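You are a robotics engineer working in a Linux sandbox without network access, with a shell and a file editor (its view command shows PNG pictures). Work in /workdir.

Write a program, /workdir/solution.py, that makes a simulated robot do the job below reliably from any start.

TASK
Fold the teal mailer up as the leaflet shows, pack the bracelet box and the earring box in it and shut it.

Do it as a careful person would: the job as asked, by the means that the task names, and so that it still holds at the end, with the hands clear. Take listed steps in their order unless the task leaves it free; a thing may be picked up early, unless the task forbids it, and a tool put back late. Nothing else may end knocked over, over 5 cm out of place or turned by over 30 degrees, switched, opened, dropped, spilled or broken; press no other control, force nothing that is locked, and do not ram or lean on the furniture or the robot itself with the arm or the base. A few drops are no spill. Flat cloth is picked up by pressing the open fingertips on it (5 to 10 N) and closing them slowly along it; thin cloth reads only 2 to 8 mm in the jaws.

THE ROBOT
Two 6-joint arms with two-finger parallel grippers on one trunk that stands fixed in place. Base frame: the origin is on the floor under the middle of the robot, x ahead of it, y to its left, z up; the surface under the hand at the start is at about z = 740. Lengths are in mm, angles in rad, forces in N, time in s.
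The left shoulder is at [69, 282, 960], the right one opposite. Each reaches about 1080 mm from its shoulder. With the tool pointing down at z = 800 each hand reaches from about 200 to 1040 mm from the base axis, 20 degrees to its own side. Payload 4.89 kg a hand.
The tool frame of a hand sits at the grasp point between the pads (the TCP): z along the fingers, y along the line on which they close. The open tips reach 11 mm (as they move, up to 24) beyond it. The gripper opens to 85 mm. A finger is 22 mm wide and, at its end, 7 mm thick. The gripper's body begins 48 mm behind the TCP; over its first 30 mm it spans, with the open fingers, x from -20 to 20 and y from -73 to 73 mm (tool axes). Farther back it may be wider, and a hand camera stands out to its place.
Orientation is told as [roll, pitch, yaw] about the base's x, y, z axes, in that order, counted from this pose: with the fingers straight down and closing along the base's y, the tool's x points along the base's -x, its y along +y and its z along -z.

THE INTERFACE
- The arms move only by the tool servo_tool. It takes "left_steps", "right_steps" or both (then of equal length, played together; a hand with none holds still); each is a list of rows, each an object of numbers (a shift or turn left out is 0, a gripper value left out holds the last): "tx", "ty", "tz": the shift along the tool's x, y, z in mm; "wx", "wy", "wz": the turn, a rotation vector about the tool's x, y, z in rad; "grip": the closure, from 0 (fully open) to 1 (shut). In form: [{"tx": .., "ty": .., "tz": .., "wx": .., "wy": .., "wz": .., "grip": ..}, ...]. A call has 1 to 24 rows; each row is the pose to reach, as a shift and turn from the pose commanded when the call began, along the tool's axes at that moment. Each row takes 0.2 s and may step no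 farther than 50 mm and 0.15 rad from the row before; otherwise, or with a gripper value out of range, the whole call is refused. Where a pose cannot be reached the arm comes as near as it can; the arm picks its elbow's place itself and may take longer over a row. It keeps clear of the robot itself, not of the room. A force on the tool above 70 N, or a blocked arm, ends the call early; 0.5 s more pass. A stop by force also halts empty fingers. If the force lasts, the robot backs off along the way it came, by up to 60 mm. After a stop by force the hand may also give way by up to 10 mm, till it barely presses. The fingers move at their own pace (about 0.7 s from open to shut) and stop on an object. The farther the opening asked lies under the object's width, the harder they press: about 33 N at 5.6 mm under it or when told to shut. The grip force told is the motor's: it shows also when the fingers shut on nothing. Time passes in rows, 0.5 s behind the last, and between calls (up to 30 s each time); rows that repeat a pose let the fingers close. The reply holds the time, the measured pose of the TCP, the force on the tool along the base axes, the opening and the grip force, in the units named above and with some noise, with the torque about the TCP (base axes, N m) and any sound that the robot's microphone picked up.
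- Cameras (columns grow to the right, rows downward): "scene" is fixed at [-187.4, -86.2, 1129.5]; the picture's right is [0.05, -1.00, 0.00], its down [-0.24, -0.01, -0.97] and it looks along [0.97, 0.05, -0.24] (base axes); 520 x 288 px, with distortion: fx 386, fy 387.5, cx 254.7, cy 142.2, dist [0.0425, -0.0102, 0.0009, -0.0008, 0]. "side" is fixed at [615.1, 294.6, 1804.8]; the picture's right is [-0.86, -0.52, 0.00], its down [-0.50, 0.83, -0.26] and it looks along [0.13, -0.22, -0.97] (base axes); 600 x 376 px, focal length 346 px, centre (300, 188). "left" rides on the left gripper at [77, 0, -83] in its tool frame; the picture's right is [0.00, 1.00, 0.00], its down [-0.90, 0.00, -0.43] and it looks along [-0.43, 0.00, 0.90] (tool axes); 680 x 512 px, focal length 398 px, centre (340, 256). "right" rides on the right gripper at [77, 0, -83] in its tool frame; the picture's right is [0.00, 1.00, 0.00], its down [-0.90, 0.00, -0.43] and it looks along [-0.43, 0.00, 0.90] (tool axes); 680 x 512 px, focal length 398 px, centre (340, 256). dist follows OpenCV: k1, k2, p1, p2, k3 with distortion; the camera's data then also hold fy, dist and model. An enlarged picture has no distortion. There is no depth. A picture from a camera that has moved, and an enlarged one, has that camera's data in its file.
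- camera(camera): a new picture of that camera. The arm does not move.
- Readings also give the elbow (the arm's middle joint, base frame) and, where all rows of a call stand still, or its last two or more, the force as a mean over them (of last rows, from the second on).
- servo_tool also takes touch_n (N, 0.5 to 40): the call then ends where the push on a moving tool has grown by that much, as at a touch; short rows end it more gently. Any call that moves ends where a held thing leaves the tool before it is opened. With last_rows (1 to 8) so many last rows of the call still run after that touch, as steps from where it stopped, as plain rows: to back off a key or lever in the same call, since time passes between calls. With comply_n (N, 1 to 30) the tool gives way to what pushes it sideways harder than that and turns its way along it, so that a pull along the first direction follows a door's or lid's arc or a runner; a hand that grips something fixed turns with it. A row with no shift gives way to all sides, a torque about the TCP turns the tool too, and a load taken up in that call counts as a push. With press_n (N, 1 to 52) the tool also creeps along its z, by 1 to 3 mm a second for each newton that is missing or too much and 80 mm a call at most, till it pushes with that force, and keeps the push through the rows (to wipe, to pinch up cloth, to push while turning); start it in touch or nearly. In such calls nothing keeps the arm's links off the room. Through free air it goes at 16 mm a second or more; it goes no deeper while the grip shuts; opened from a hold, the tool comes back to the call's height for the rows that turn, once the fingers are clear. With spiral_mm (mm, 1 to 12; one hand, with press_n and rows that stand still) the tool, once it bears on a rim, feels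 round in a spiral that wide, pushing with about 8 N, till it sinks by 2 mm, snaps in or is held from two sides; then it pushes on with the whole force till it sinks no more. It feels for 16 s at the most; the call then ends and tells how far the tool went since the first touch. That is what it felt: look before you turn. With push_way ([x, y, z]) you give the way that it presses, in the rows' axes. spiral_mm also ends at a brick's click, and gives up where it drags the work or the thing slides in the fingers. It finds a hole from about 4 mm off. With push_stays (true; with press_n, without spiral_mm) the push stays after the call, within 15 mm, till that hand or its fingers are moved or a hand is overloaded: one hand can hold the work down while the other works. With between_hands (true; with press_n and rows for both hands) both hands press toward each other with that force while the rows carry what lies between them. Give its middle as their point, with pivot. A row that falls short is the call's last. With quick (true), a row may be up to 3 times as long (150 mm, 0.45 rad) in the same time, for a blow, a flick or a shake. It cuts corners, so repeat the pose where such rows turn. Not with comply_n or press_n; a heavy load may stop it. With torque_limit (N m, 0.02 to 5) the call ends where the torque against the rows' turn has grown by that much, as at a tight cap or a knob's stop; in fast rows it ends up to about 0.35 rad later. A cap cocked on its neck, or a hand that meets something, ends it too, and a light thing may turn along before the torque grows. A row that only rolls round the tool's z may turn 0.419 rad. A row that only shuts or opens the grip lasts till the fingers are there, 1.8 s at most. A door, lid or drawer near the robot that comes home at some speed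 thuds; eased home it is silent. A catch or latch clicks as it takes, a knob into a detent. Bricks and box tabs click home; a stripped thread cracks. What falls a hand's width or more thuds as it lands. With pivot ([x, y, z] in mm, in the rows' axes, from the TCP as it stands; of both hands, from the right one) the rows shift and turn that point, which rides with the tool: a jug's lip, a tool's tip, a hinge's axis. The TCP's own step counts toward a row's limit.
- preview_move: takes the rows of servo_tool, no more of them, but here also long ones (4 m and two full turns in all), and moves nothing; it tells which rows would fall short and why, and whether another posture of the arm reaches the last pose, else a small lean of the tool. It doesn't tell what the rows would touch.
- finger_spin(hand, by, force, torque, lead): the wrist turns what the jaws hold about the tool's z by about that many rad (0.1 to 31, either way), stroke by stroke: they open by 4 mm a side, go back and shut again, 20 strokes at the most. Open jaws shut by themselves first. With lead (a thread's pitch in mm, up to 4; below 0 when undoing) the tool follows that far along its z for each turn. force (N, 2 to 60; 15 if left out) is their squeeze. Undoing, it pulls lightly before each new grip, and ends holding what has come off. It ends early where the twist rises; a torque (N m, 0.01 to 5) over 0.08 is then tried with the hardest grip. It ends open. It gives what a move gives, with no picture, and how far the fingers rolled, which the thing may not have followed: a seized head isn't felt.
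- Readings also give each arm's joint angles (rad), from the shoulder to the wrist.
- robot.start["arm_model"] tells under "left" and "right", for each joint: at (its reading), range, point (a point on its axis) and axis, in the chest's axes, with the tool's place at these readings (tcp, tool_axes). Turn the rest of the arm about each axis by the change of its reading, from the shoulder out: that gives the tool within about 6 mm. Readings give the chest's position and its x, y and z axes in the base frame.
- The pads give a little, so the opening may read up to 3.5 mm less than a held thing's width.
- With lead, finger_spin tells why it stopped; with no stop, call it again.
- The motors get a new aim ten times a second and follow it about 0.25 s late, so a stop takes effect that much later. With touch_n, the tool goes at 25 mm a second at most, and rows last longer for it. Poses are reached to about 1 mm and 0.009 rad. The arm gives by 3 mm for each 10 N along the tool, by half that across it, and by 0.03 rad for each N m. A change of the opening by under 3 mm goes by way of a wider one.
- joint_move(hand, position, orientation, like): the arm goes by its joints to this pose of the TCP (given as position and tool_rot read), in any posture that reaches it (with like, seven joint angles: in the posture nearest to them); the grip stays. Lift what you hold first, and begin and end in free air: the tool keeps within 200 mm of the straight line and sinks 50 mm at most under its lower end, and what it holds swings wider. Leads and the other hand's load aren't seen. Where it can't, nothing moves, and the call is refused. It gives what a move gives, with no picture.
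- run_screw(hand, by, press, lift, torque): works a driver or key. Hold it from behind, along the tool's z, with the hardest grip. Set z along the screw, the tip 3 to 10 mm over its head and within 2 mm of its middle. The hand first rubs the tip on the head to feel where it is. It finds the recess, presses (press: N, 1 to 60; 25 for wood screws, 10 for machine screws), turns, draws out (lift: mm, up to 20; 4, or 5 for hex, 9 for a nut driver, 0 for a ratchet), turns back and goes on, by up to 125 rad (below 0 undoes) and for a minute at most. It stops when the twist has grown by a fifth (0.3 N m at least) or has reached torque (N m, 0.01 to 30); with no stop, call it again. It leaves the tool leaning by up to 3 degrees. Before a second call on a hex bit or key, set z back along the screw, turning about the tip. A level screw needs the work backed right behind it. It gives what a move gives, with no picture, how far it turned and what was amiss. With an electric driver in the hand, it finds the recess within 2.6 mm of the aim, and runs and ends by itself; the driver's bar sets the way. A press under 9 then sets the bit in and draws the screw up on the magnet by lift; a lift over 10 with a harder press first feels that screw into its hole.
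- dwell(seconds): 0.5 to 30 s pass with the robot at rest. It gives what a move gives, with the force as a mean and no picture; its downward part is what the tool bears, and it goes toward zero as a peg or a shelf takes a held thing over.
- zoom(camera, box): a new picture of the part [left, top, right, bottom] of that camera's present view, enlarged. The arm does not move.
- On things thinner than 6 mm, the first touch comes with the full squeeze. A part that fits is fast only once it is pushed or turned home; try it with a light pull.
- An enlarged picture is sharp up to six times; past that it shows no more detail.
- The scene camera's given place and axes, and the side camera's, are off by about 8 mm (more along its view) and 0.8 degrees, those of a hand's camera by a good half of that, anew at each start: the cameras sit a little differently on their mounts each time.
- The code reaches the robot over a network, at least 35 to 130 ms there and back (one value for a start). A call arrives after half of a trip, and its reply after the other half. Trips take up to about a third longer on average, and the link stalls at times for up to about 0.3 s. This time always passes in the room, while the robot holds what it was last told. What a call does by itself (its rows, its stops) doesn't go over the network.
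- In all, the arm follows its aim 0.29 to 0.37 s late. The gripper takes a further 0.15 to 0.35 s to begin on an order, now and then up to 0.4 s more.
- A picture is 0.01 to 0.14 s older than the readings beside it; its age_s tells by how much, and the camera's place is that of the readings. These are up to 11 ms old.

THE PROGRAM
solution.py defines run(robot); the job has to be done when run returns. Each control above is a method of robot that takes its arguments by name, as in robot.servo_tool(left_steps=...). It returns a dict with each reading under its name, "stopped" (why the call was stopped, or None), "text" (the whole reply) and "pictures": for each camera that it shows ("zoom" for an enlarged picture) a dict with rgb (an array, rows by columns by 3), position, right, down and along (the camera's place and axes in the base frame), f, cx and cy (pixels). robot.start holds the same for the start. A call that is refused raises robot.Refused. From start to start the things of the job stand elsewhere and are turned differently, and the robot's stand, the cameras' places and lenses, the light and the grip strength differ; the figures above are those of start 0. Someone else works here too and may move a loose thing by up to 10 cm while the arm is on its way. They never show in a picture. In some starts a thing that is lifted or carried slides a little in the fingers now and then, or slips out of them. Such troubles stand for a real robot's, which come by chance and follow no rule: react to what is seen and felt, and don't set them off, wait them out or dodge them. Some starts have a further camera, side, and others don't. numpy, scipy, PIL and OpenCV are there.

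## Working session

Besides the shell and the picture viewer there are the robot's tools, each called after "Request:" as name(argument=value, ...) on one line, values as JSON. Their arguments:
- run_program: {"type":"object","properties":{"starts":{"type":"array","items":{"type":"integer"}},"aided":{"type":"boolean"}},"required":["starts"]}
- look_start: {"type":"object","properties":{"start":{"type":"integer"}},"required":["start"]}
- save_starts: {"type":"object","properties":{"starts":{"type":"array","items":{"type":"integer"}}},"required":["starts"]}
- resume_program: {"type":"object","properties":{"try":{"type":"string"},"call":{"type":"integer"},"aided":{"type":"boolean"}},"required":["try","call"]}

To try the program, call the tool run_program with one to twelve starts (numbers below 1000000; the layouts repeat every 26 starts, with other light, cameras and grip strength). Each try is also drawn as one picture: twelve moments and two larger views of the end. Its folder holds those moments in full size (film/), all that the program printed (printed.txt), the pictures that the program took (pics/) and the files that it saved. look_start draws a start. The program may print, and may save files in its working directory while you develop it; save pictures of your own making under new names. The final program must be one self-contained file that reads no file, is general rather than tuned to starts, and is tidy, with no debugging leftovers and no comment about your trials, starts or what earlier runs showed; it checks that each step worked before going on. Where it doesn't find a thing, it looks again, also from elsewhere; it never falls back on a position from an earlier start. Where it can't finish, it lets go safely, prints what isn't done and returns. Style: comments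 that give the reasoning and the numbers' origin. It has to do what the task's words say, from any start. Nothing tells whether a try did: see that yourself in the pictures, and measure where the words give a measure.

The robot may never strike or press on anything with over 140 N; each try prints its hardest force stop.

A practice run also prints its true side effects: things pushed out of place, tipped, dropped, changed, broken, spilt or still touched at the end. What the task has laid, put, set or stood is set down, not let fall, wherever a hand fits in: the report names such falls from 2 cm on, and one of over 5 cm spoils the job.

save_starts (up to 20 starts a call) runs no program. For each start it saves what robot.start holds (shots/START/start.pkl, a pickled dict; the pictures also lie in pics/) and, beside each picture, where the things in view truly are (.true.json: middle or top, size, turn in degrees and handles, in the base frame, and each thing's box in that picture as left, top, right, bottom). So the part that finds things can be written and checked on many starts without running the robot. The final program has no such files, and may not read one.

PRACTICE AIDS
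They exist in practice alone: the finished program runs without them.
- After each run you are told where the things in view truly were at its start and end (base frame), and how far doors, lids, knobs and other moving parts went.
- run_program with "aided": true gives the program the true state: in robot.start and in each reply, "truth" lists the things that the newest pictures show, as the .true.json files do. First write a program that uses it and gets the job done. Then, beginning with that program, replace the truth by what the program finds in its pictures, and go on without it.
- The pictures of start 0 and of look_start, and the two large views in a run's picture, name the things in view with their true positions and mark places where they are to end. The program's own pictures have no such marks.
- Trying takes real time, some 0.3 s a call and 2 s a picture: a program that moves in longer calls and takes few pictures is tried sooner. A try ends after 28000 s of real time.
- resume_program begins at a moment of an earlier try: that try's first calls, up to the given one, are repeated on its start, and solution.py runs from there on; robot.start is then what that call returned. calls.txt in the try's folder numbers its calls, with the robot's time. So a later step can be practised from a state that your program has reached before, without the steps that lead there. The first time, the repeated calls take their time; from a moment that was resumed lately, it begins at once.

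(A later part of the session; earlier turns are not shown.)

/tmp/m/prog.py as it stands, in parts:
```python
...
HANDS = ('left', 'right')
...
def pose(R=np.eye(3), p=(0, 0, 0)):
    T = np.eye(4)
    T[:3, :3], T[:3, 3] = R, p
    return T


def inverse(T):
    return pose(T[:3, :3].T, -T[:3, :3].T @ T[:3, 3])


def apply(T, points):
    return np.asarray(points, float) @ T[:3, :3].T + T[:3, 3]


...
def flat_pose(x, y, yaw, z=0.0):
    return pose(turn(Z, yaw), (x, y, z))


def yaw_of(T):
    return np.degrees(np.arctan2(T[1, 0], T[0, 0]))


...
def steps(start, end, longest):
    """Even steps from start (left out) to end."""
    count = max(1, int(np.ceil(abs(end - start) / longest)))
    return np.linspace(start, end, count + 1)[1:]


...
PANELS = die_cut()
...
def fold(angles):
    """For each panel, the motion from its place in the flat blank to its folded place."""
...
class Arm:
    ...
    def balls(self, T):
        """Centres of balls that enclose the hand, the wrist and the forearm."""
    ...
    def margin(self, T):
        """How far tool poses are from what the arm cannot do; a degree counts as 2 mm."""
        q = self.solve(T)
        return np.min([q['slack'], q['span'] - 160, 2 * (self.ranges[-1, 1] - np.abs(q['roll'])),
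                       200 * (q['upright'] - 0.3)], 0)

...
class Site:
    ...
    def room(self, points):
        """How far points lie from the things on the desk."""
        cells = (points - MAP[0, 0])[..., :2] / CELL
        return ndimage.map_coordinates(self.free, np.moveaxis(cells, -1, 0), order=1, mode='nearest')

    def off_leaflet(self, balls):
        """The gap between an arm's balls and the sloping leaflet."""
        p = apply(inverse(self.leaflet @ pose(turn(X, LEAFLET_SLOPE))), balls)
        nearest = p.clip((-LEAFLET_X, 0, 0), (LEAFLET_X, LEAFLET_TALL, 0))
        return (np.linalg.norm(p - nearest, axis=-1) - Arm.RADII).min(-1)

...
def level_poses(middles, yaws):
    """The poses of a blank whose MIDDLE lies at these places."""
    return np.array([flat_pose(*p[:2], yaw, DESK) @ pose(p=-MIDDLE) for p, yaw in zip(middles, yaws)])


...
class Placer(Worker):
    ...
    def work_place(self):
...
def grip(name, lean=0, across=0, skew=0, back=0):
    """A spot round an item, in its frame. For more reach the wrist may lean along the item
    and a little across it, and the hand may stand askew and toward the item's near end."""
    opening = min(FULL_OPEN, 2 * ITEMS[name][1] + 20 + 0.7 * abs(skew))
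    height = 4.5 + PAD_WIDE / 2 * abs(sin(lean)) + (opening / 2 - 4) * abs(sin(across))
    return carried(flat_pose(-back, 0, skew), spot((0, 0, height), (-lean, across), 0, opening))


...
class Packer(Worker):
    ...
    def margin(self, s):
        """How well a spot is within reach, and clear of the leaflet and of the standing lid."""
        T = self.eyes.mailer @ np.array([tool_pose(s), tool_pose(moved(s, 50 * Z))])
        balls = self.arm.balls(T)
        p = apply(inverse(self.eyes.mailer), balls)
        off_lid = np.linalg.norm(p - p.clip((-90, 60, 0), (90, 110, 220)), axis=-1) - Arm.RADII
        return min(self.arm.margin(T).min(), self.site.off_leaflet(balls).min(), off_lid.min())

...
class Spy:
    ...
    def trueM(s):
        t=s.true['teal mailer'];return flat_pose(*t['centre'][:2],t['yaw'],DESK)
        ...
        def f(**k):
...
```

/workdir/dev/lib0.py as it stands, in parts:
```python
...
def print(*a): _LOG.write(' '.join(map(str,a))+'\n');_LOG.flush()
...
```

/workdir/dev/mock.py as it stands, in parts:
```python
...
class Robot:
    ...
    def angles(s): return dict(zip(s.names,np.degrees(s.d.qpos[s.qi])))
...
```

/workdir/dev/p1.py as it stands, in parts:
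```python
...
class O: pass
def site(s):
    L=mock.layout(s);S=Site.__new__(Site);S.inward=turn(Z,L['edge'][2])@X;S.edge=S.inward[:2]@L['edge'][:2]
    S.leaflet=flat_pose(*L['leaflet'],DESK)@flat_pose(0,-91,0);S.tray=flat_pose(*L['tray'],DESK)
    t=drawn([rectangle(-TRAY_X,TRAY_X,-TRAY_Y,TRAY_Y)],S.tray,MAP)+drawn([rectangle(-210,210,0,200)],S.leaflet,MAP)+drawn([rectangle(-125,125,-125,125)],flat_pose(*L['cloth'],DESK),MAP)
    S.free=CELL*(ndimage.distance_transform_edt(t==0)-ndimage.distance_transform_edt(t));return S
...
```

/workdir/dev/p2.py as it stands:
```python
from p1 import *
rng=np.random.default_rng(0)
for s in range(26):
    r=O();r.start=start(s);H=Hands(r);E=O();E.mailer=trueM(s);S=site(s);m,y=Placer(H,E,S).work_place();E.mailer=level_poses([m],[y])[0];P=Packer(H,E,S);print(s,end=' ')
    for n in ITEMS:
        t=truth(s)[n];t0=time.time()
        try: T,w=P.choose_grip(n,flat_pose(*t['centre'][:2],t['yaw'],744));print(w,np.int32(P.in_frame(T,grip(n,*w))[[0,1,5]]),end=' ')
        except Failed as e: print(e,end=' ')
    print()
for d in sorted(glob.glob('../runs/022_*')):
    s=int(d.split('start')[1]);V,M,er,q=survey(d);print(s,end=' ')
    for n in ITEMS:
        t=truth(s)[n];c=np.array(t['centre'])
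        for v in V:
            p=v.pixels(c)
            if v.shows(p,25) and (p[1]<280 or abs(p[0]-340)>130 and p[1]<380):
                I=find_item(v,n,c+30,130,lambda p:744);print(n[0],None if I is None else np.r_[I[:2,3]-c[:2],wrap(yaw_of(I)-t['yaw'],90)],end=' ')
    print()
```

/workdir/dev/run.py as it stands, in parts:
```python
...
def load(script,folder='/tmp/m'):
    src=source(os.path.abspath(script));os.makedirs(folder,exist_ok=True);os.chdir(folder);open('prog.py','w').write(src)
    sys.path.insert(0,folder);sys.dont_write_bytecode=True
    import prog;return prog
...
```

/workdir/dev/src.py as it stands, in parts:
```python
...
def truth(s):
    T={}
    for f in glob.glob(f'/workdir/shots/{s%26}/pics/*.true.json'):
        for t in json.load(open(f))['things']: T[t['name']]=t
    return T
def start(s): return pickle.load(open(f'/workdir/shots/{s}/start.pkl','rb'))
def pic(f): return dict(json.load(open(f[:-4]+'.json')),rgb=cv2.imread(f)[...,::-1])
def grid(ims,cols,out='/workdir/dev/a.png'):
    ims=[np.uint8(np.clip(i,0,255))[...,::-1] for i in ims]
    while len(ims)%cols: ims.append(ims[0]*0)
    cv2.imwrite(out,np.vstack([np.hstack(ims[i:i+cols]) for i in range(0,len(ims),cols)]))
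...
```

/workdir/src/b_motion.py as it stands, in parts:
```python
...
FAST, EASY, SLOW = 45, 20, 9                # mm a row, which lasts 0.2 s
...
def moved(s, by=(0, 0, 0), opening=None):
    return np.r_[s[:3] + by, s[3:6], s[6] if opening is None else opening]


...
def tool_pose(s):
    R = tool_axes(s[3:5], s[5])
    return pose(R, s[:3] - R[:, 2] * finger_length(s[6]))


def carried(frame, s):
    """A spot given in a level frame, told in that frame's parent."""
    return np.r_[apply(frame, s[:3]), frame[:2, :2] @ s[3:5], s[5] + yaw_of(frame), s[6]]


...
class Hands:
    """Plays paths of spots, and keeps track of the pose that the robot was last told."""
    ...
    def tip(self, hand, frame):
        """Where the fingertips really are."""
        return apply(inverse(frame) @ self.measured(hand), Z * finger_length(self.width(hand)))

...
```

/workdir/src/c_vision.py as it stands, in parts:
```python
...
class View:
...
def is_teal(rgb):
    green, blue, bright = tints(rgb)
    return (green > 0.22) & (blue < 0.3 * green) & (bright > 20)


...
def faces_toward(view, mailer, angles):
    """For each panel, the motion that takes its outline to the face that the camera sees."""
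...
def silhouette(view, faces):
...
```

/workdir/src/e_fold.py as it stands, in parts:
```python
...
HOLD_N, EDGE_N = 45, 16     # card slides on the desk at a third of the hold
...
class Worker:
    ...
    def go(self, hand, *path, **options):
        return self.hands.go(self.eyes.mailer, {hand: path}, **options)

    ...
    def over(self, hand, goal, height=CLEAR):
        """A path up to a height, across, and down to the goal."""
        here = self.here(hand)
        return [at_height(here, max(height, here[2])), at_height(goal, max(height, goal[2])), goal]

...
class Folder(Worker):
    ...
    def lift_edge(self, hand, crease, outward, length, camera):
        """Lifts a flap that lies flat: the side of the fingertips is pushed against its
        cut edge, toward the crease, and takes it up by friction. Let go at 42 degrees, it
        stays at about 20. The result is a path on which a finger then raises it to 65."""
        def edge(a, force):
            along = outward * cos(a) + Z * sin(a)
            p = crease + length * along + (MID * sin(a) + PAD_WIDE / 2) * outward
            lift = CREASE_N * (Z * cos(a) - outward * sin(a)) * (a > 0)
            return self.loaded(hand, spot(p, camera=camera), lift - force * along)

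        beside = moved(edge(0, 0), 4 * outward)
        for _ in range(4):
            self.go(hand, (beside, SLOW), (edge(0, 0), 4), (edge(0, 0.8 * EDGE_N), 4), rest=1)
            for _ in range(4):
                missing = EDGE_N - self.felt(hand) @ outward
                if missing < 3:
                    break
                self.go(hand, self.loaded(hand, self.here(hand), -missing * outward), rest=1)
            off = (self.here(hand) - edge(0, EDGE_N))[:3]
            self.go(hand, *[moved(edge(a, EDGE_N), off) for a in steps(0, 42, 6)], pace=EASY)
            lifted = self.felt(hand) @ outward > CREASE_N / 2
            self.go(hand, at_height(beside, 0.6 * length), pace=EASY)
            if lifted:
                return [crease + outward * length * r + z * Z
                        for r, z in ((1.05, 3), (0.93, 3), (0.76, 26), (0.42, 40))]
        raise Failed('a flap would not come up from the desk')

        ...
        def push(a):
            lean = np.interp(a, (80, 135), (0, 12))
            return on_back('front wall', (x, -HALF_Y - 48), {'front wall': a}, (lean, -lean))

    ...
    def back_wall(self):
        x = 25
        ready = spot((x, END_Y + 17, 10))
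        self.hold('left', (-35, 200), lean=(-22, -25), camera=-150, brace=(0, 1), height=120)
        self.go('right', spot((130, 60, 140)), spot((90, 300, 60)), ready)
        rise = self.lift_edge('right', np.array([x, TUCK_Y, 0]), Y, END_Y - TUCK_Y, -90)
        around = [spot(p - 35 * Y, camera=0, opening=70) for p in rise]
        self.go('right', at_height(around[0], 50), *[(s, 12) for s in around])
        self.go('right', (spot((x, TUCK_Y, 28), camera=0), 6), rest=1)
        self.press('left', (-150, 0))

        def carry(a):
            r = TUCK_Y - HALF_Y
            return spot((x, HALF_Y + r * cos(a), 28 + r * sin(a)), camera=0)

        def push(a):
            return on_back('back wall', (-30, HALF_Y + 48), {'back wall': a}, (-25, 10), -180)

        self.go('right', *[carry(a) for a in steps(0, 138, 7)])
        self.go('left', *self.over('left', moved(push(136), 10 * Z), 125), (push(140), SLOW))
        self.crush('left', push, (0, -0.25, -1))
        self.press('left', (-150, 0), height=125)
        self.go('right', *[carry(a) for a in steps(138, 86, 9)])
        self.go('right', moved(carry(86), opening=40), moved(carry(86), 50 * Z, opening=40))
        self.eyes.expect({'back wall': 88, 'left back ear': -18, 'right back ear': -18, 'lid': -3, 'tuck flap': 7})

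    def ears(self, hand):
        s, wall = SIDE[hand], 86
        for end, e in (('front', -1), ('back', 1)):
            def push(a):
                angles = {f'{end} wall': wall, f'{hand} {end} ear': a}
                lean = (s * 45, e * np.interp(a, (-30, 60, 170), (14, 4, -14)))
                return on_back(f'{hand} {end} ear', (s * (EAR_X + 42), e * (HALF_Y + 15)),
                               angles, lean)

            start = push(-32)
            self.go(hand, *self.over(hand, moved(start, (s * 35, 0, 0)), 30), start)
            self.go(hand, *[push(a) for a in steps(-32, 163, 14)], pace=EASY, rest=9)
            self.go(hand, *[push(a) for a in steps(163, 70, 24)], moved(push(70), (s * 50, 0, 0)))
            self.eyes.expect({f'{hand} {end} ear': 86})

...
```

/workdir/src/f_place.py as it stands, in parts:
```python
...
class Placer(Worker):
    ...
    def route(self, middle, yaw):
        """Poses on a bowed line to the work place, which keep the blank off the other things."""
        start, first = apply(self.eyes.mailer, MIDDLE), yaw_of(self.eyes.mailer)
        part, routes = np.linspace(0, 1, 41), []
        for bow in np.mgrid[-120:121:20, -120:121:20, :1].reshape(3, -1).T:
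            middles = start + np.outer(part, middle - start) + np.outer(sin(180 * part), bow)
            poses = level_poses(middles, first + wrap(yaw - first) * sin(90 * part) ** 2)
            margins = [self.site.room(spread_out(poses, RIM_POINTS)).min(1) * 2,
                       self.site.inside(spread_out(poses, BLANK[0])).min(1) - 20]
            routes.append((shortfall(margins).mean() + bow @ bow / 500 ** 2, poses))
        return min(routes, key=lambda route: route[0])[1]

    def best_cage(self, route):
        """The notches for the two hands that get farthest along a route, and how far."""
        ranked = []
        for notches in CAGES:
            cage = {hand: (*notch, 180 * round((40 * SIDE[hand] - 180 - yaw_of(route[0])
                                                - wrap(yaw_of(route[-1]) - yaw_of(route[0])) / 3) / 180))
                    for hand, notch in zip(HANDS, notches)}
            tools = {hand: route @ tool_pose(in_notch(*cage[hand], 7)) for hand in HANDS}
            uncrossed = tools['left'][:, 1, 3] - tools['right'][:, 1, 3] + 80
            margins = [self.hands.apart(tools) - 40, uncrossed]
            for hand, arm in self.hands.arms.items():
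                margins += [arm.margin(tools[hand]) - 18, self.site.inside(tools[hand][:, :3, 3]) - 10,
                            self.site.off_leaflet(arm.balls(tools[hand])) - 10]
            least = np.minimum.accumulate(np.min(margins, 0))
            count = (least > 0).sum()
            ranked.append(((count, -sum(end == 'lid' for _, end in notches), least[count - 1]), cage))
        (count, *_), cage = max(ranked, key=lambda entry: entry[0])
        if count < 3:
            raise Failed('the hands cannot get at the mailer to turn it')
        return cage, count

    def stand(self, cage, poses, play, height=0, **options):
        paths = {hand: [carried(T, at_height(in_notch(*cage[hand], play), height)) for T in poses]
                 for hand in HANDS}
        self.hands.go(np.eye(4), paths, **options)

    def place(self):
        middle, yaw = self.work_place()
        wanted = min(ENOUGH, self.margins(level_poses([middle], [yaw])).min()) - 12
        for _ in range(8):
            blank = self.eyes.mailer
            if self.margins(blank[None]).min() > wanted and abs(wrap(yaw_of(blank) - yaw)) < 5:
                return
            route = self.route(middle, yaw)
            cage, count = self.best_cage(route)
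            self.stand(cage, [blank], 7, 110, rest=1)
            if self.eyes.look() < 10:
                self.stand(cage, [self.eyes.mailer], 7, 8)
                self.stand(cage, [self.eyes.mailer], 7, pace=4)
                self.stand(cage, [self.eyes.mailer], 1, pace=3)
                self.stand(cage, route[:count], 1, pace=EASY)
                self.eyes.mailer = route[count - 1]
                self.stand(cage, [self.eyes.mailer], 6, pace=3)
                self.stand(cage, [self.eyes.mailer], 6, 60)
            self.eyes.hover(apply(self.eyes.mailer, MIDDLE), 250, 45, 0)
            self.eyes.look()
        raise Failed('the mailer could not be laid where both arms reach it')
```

View /workdir/runs/023_start2/film.png

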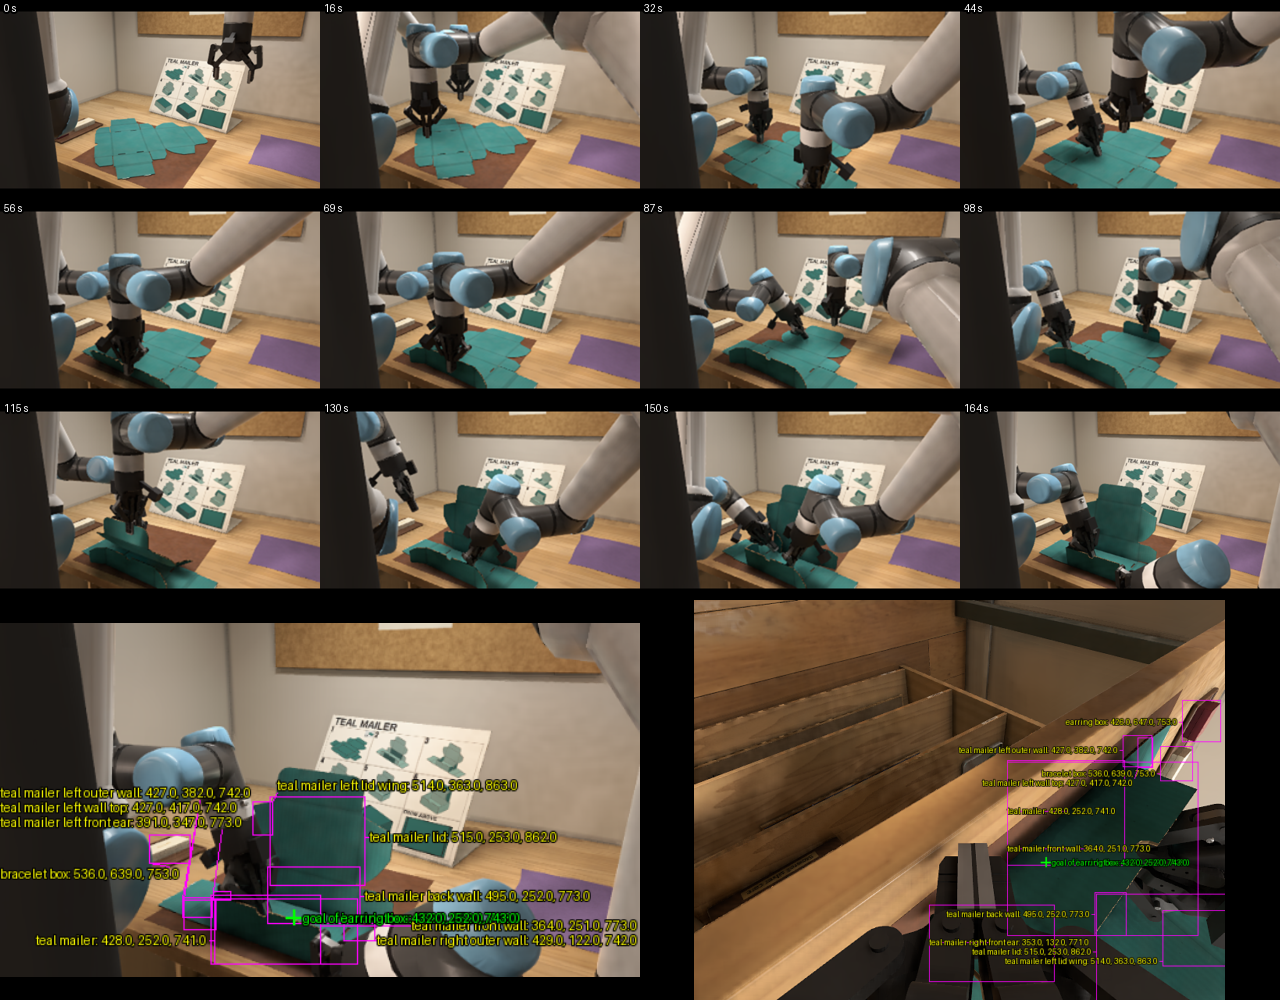

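```bash
cd /workdir && python - <<'E'
p='src/f_place.py';s=open(p).read()
s=s.replace("np.linspace(0, 1, 41)","np.linspace(0, 1, 61)")
s=s.replace("""                            self.site.off_leaflet(arm.balls(tools[hand])) - 10]
""","""                            self.site.room(tools[hand][:, :3, 3]) - 12,
                            self.site.off_leaflet(arm.balls(tools[hand])) - 10]
""")
s=s.replace("def stand(self, cage, poses, play, height=0, **options)","def stand(self, cage, poses, play, height=-2.5, **options)")
s=s.replace("self.stand(cage, route[:count], 1, pace=EASY)","self.stand(cage, route[:count], 1)")
s=s.replace("if count < 3:","if count < 4:")
open(p,'w').write(s)
p='src/e_fold.py';s=open(p).read()
s=s.replace("""            start = push(-32)
            self.go(hand, *self.over(hand, moved(start, (s * 35, 0, 0)), 30), start)
            self.go(hand, *[push(a) for a in steps(-32, 163, 14)], pace=EASY, rest=9)
""","""            start = moved(push(-32), (0, e * 24, 0))
            self.go(hand, *self.over(hand, moved(start, (s * 55, 0, 0)), 30), start)
            self.go(hand, *[push(a) for a in steps(-32, 163, 14)], pace=EASY, rest=9)
""")
s=s.replace("moved(push(70), (s * 50, 0, 0)))","moved(push(70), (s * 60, 0, 0)))")
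s=s.replace("""            self.go(hand, (beside, SLOW), (edge(0, 0), 4), (edge(0, 0.8 * EDGE_N), 4), rest=1)
""","""            self.go(hand, (beside, SLOW))
            # The hand may stand 2 mm higher than it was told, and the edge is only 3 high.
            down = -max(0, self.hands.tip(hand, self.eyes.mailer)[2] - 0.3) * Z
            self.go(hand, *[moved(edge(0, force), down) for force in (0, 0.8 * EDGE_N)], pace=4, rest=1)
""")
s=s.replace("'lid': -3, 'tuck flap': 7})","'lid': -6, 'tuck flap': 0})")
open(p,'w').write(s)
E
cat dev/p1.py; cd dev; python p2.py | head -27; python - <<'E'
from src import *
for s in (11,):
    T=truth(s)
    for n in T:
        if 'teal mailer ' not in n: print(n,T[n].get('centre'),T[n].get('yaw'))
E
```

```text
from src import *
import mock
R=pickle.load(open('/tmp/m/rec.pkl','rb'))
class O: pass
def site(s):
    L=mock.layout(s);S=Site.__new__(Site);S.inward=turn(Z,L['edge'][2])@X;S.edge=S.inward[:2]@L['edge'][:2]
    S.leaflet=flat_pose(*L['leaflet'],DESK)@flat_pose(0,-91,0);S.tray=flat_pose(*L['tray'],DESK)
    t=drawn([rectangle(-TRAY_X,TRAY_X,-TRAY_Y,TRAY_Y)],S.tray,MAP)+drawn([rectangle(-210,210,0,200)],S.leaflet,MAP)+drawn([rectangle(-125,125,-125,125)],flat_pose(*L['cloth'],DESK),MAP)
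    S.free=CELL*(ndimage.distance_transform_edt(t==0)-ndimage.distance_transform_edt(t));return S
if __name__=='__main__':
  for s in range(26):
    r=O();r.start=start(s);H=Hands(r);E=O();E.mailer=trueM(s);S=site(s);P=Placer(H,E,S);t0=time.time()
    try:
        m,y=P.work_place();G=level_poses([m],[y]);T={h:G[0]@R[h] for h in HANDS}
        full=[f(h).min() for h in HANDS for f in(lambda h:H.arms[h].margin(T[h])+10,lambda h:S.off_leaflet(H.arms[h].balls(T[h])))]+[H.apart(T).min()]
        print(s,np.int32([*G[0][:2,3],y]),end=' ')
        ro=P.route(m,y);c=S.room(spread_out(ro,RIM_POINTS)).min(1);print('room',int(c[0]),int(c.min()),end=' ')
        while len(ro)>1:
            c,n=P.best_cage(ro);E.mailer=ro[n-1];ro=P.route(m,y) if n<41 else [];print(''.join('LR'[a>0]+b[0] for a,b,_ in c.values()),n,end=' ')
    except Failed as e: print(s,e,end='')
    print(round(time.time()-t0,1))
0 (0, 0, 0, 0) [-378  266 -159] (0, 0, 0, 0) [-276  306  110] 
1 (30, 0, 0, 0) [-219  403   37] (10, 0, 0, 0) [-306  335   37] 
2 (0, 0, 0, 0) [-411   69   92] (0, 0, 0, 0) [-407  -40    2] 
3 (0, 0, 0, 0) [-544   19 -157] (0, 0, 0, 0) [-443   62  112] 
4 (0, 0, 0, 0) [-495   75 -134] (0, 0, 0, 0) [-418  153 -134] 
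5 (40, 10, -20, 0) [-213  412  123] (20, 0, 0, 0) [-125  346   53] 
6 (40, 0, 0, 0) [-285  357   17] (10, 0, 0, 0) [-390  323   17] 
7 (40, 0, 0, 0) [-288  377  101] (10, 0, 0, 0) [-266  269  101] 
8 (0, 0, 0, 0) [-263  309  -21] (0, 0, 0, 0) [-366  348 -111] 
9 (10, 0, 0, 0) [-290  326  110] (40, 0, 0, 0) [-327  429  110] 
10 (0, 10, 0, 0) [-287  348  164] (10, 0, 0, 0) [-393  377   74] 
11 the bracelet box is out of reach (30, 0, 0, 0) [-189  359   32] 
12 (30, 0, 0, 0) [-342  373   28] (55, 0, 10, 0) [-245  426   38] 
13 (20, 0, 0, 0) [-316  416   95] (0, 0, 0, 0) [-306  307    4] 
14 (10, 0, 0, 0) [-231  389    8] (0, 0, 0, 0) [-339  371  -81] 
15 (0, 0, 0, 0) [-450    6  -51] (0, 0, 0, 0) [-519   92 -141] 
16 (0, 0, 0, 0) [-286  219 -141] (0, 0, 0, 0) [-199  287  128] 
17 (30, 0, -20, 0) [-244  468  119] (10, 0, 0, 0) [-161  396   48] 
18 (30, 0, 0, 0) [-182  410   22] (0, 0, 0, 0) [-283  366  -67] 
19 (40, 0, 0, 20) [-69 421  42] (20, 0, 0, 0) [-135  359   42] 
20 (48, 0, 0, 38) [-215  423   27] (30, 0, 0, 0) [-279  390   27] 
21 (0, 0, 0, 0) [-383  332 -156] (10, 0, 0, 0) [-282  376  114] 
22 (0, 0, 0, 0) [-391   16  -30] (0, 0, 0, 0) [-486   71 -120] 
23 (-10, 0, 0, 0) [-235  337 -104] (40, 0, -10, 0) [-207  444   65] 
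24 (-10, 0, 0, 0) [-204  304 -112] (40, 0, -10, 0) [-163  406   58] 
25 (0, 5, 0, 0) [-382  379 -175] (10, 0, 0, 0) [-273  388   95] 
0 b [-2.  0.  0.] e [-2.   0.  -1.5] 
teal mailer [645.0, -206.0, 741.0] -88.0
bracelet box [1041.0, -106.0, 753.0] -57.0
earring box [981.0, -14.0, 753.0] -147.0
```

```bash
cd /workdir/dev && sed -i 's/n<41/n<61/' p1.py && cat > p3.py <<'E'
from p1 import *
for s,n in ((11,'bracelet box'),(12,'earring box'),(20,'bracelet box')):
    r=O();r.start=start(s);H=Hands(r);E=O();E.mailer=trueM(s);S=site(s);m,y=Placer(H,E,S).work_place();E.mailer=level_poses([m],[y])[0];t=truth(s)[n];I=flat_pose(*t['centre'][:2],t['yaw'],744)
    print(s,E.mailer[:2,3],S.leaflet[:2,3],yaw_of(S.leaflet),apply(inverse(S.leaflet),I[:3,3]))
    for h in HANDS:
      arm=H.arms[h];res=[]
      for lean in range(0,75,5):
        best=[]
        for across in (0,10,-10):
         for skew in (0,20,-20,30,-30):
          for back in (0,38) if n[0]=='b' else (0,12):
           for yaw in range(0,360,180 if n[0]=='b' else 90):
            sp=carried(I@flat_pose(0,0,yaw),grip(n,lean,across,skew,back));T=tool_pose(sp)[None]
            a,b=arm.margin(T)[0],S.off_leaflet(arm.balls(T))[0];best.append((int(min(a,b)),int(a),int(b),lean,across,skew,back))
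        if lean>=30: print(h,max(best),end=' ')
      print()
E
python p3.py
```

```text
11 [ 621.2 -203.9] [ 945. -405.] -131.5 [-287.5 -126.2    4. ]
left (-33, -33, 180, 30, -10, 0, 38) left (-22, -22, 182, 35, -10, 0, 38) left (-12, -12, 184, 40, -10, 0, 38) left (-3, -3, 179, 45, -10, 20, 38) left (1, 1, 181, 50, -10, 20, 38) left (4, 4, 182, 55, -10, 20, 38) left (5, 5, 183, 60, -10, 20, 38) left (2, 2, 183, 65, -10, 20, 38) left (-2, -2, 184, 70, -10, 20, 38) 
right (7, 7, 171, 30, -10, 30, 38) right (14, 14, 173, 35, -10, 30, 38) right (19, 19, 174, 40, -10, 30, 38) right (21, 21, 175, 45, -10, 30, 38) right (22, 22, 176, 50, -10, 30, 38) right (19, 19, 177, 55, -10, 30, 38) right (15, 15, 178, 60, -10, 30, 38) right (7, 7, 179, 65, -10, 30, 38) right (-3, -3, 179, 70, -10, 30, 38) 
12 [ 618.2 -161.6] [ 950. -345.] -134.5 [-368.2 -220.2    4. ]
left (2, 2, 265, 30, -10, 20, 12) left (14, 14, 270, 35, -10, 20, 12) left (24, 24, 272, 40, -10, 20, 12) left (31, 31, 273, 45, -10, 20, 12) left (35, 35, 274, 50, -10, 20, 12) left (37, 37, 275, 55, -10, 20, 12) left (36, 36, 276, 60, -10, 20, 12) left (32, 32, 277, 65, -10, 20, 12) left (24, 24, 277, 70, -10, 20, 12) 
right (-50, -50, 197, 30, -10, -20, 12) right (-38, -38, 196, 35, -10, -20, 12) right (-27, -27, 184, 40, 0, 0, 12) right (-18, -18, 176, 45, 0, 0, 12) right (-12, -12, 167, 50, 0, 0, 12) right (-8, -8, 158, 55, 0, 0, 12) right (-8, -8, 151, 60, 0, 0, 12) right (-10, -10, 145, 65, 0, 0, 12) right (-15, -15, 142, 70, 0, 0, 12) 
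20 [ 603.7 -116.9] [ 860. -370.] -134.5 [-434.9 -161.     4. ]
left (17, 17, 286, 30, -10, 20, 38) left (29, 29, 293, 35, -10, 20, 38) left (38, 38, 295, 40, -10, 20, 38) left (45, 45, 296, 45, -10, 20, 38) left (47, 47, 297, 50, -10, 20, 38) left (43, 43, 298, 55, -10, 20, 38) left (39, 39, 299, 60, -10, 20, 38) left (34, 34, 299, 65, -10, 20, 38) left (29, 29, 300, 70, -10, 20, 38) 
right (-82, -82, 86, 30, 10, -30, 0) right (-76, -76, 70, 35, 10, -30, 0) right (-72, -72, 54, 40, 10, -30, 0) right (-69, -69, 37, 45, 10, -30, 0) right (-67, -67, 20, 50, 10, -30, 0) right (-68, -68, 2, 55, 10, -30, 0) right (-71, -71, -16, 60, 10, -30, 0) right (-77, -77, -36, 65, 10, -30, 0) right (-86, -86, -57, 70, 10, -30, 0) 
```

```bash
cd /workdir && python - <<'E'
p='src/c_vision.py';s=open(p).read()
s+='''

def scan_crease(views, mailer, angles, crease):
    """The outline fit only finds a crease near its expected angle. This tries all angles, and
    gives the one whose silhouette covers the most teal and the least else."""
    tried = np.r_[angles[crease], -30:111:10]
    _, _, _, outline = PANELS[crease]
    scores = -0.7 * np.abs(tried - angles[crease])       # mm2; decides where nothing shows
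    for view in views:
        votes = np.where(is_teal(view.rgb), 1.0, -1.0 * (view.rgb.max(-1) > 65))
        middle = apply(mailer @ fold(angles)[crease], outline.mean(0))
        pixel = np.linalg.norm(middle - view.pose[:3, 3]) / view.focal[0]
        for k, angle in enumerate(tried):
            covered = silhouette(view, faces_toward(view, mailer, {**angles, crease: angle}))
            scores[k] += votes[covered > 0].sum() * pixel ** 2
    return tried[scores.argmax()], scores - scores[0]
'''
open(p,'w').write(s)
E
cat >> dev/src.py <<'E'
def looks(d):
    P=[(f,json.load(open(f[:-4]+'.json'))) for f in sorted(glob.glob(d+'/pics/*t.png'))];i=0
    for l in open(d+'/looks.txt'):
        L=json.loads(l);V=[]
        for h,p in zip(L['hands'],L['pos']):
            while np.abs(np.array(P[i][1]['position'])-p).max()>.11 or h not in P[i][0]: i+=1
            V.append(View(pic(P[i][0]),h,np.array(L['errors'][h])));V[-1].file=P[i][0];i+=1
        L['M']=np.array(L['M']);yield L,V
E
cat > dev/v5.py <<'E'
from src import *
d=sys.argv[1];ims=[]
for L,V in looks(d):
    if len(V)<2 or not L['exp']: continue
    t=time.time();o=''
    for c in L['got']:
        if 'top' in c or 'inner' in c: continue
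        a,sc=scan_crease(V,L['M'],L['got'],c)
        if abs(a-L['true'][c])>8 or a!=L['got'][c]: o+=f" {c}: {L['got'][c]:.0f}>{a:.0f}/{L['true'][c]:.0f} ({sc.max():.0f})"
    print(L['n'],o,round(time.time()-t,1))
    ims+=[cv2.resize(v.rgb,None,fx=.5,fy=.5,interpolation=cv2.INTER_AREA) for v in V]
grid(ims[:12],4)
E
cd dev; python v5.py ../runs/023_start14;python v5.py ../runs/023_start2; python v5.py ../runs/023_start25
```

```text
58  right front ear: -11>-10/-12 (37) 0.3
84  back wall: 89>90/90 (95) left back ear: -30>-30/-31 (10) tuck flap: 7>80/-1 (998) 0.7
97  right front ear: -11>-10/-12 (18) left back ear: 86>-30/-32 (2583) tuck flap: 7>80/-1 (1023) 0.7
125  front wall: 74>110/86 (305) right front ear: 86>50/87 (590) left back ear: 86>-30/-31 (2924) right back ear: 86>-30/-32 (1795) tuck flap: 7>80/-1 (1010) right outer wall: 90>50/50 (3083) 0.8
148  front wall: 75>80/86 (106) left front ear: 87>50/88 (615) right front ear: 87>50/87 (647) left back ear: 86>-30/-31 (1883) right back ear: 86>-20/-30 (1665) tuck flap: 7>80/-2 (870) right outer wall: 88>50/49 (3013) left outer wall: 90>40/49 (3465) left lid wing: 97>100/95 (17) 1.0
156  front wall: 80>110/88 (303) left front ear: 81>30/83 (939) right front ear: 87>50/87 (655) back wall: 89>90/90 (74) left back ear: 86>-30/-30 (1808) right back ear: 86>-30/-30 (1620) tuck flap: 7>50/-2 (536) right outer wall: 92>50/48 (3793) left outer wall: 95>40/40 (4310) 1.0
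164  front wall: 84>110/88 (165) left front ear: 83>40/83 (806) right front ear: 87>40/87 (810) back wall: 89>90/90 (23) left back ear: 86>-30/-30 (1798) right back ear: 86>-30/-30 (1628) tuck flap: 7>50/-2 (523) right outer wall: 91>50/48 (4231) left outer wall: 95>40/40 (4242) 1.1
46  0.3
71  tuck flap: 7>80/-1 (841) 0.7
83  left back ear: 88>90/88 (33) tuck flap: 7>90/-1 (1066) 0.7
58  0.3
84  left back ear: -28>-30/-29 (55) right back ear: -29>-30/-29 (41) tuck flap: 7>80/-0 (693) 0.7
97  left back ear: 86>-30/-30 (2562) right back ear: -30>-30/-29 (14) tuck flap: 7>80/-0 (779) 0.7
125  front wall: 79>110/86 (130) right front ear: 86>50/89 (890) left back ear: 86>-30/-26 (2754) right back ear: 86>-30/-30 (1913) lid: -1>0/-3 (72) tuck flap: 7>80/-1 (903) right outer wall: 93>50/50 (4002) 0.8
149  front wall: 79>110/86 (153) left front ear: 86>40/89 (807) right front ear: 87>50/89 (951) left back ear: 86>-30/-30 (2075) right back ear: 86>-30/-30 (1932) tuck flap: 7>70/-2 (845) right outer wall: 93>50/49 (4476) left outer wall: 93>50/49 (3882) left lid wing: 99>110/96 (46) 1.0
157  front wall: 82>110/88 (32) left front ear: 88>30/84 (991) right front ear: 87>50/89 (923) back wall: 89>90/89 (50) left back ear: 85>-30/-29 (1909) right back ear: 86>-30/-30 (1767) tuck flap: 7>50/-2 (325) right outer wall: 93>50/48 (4819) left outer wall: 97>40/40 (4538) left lid wing: 99>100/94 (5) 1.1
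165  left front ear: 93>40/83 (955) right front ear: 87>50/89 (1025) back wall: 90>90/89 (75) left back ear: 85>-30/-29 (1847) right back ear: 86>-30/-30 (1775) tuck flap: 7>40/-2 (72) right outer wall: 96>50/48 (5157) left outer wall: 103>40/41 (4918) 1.1
```

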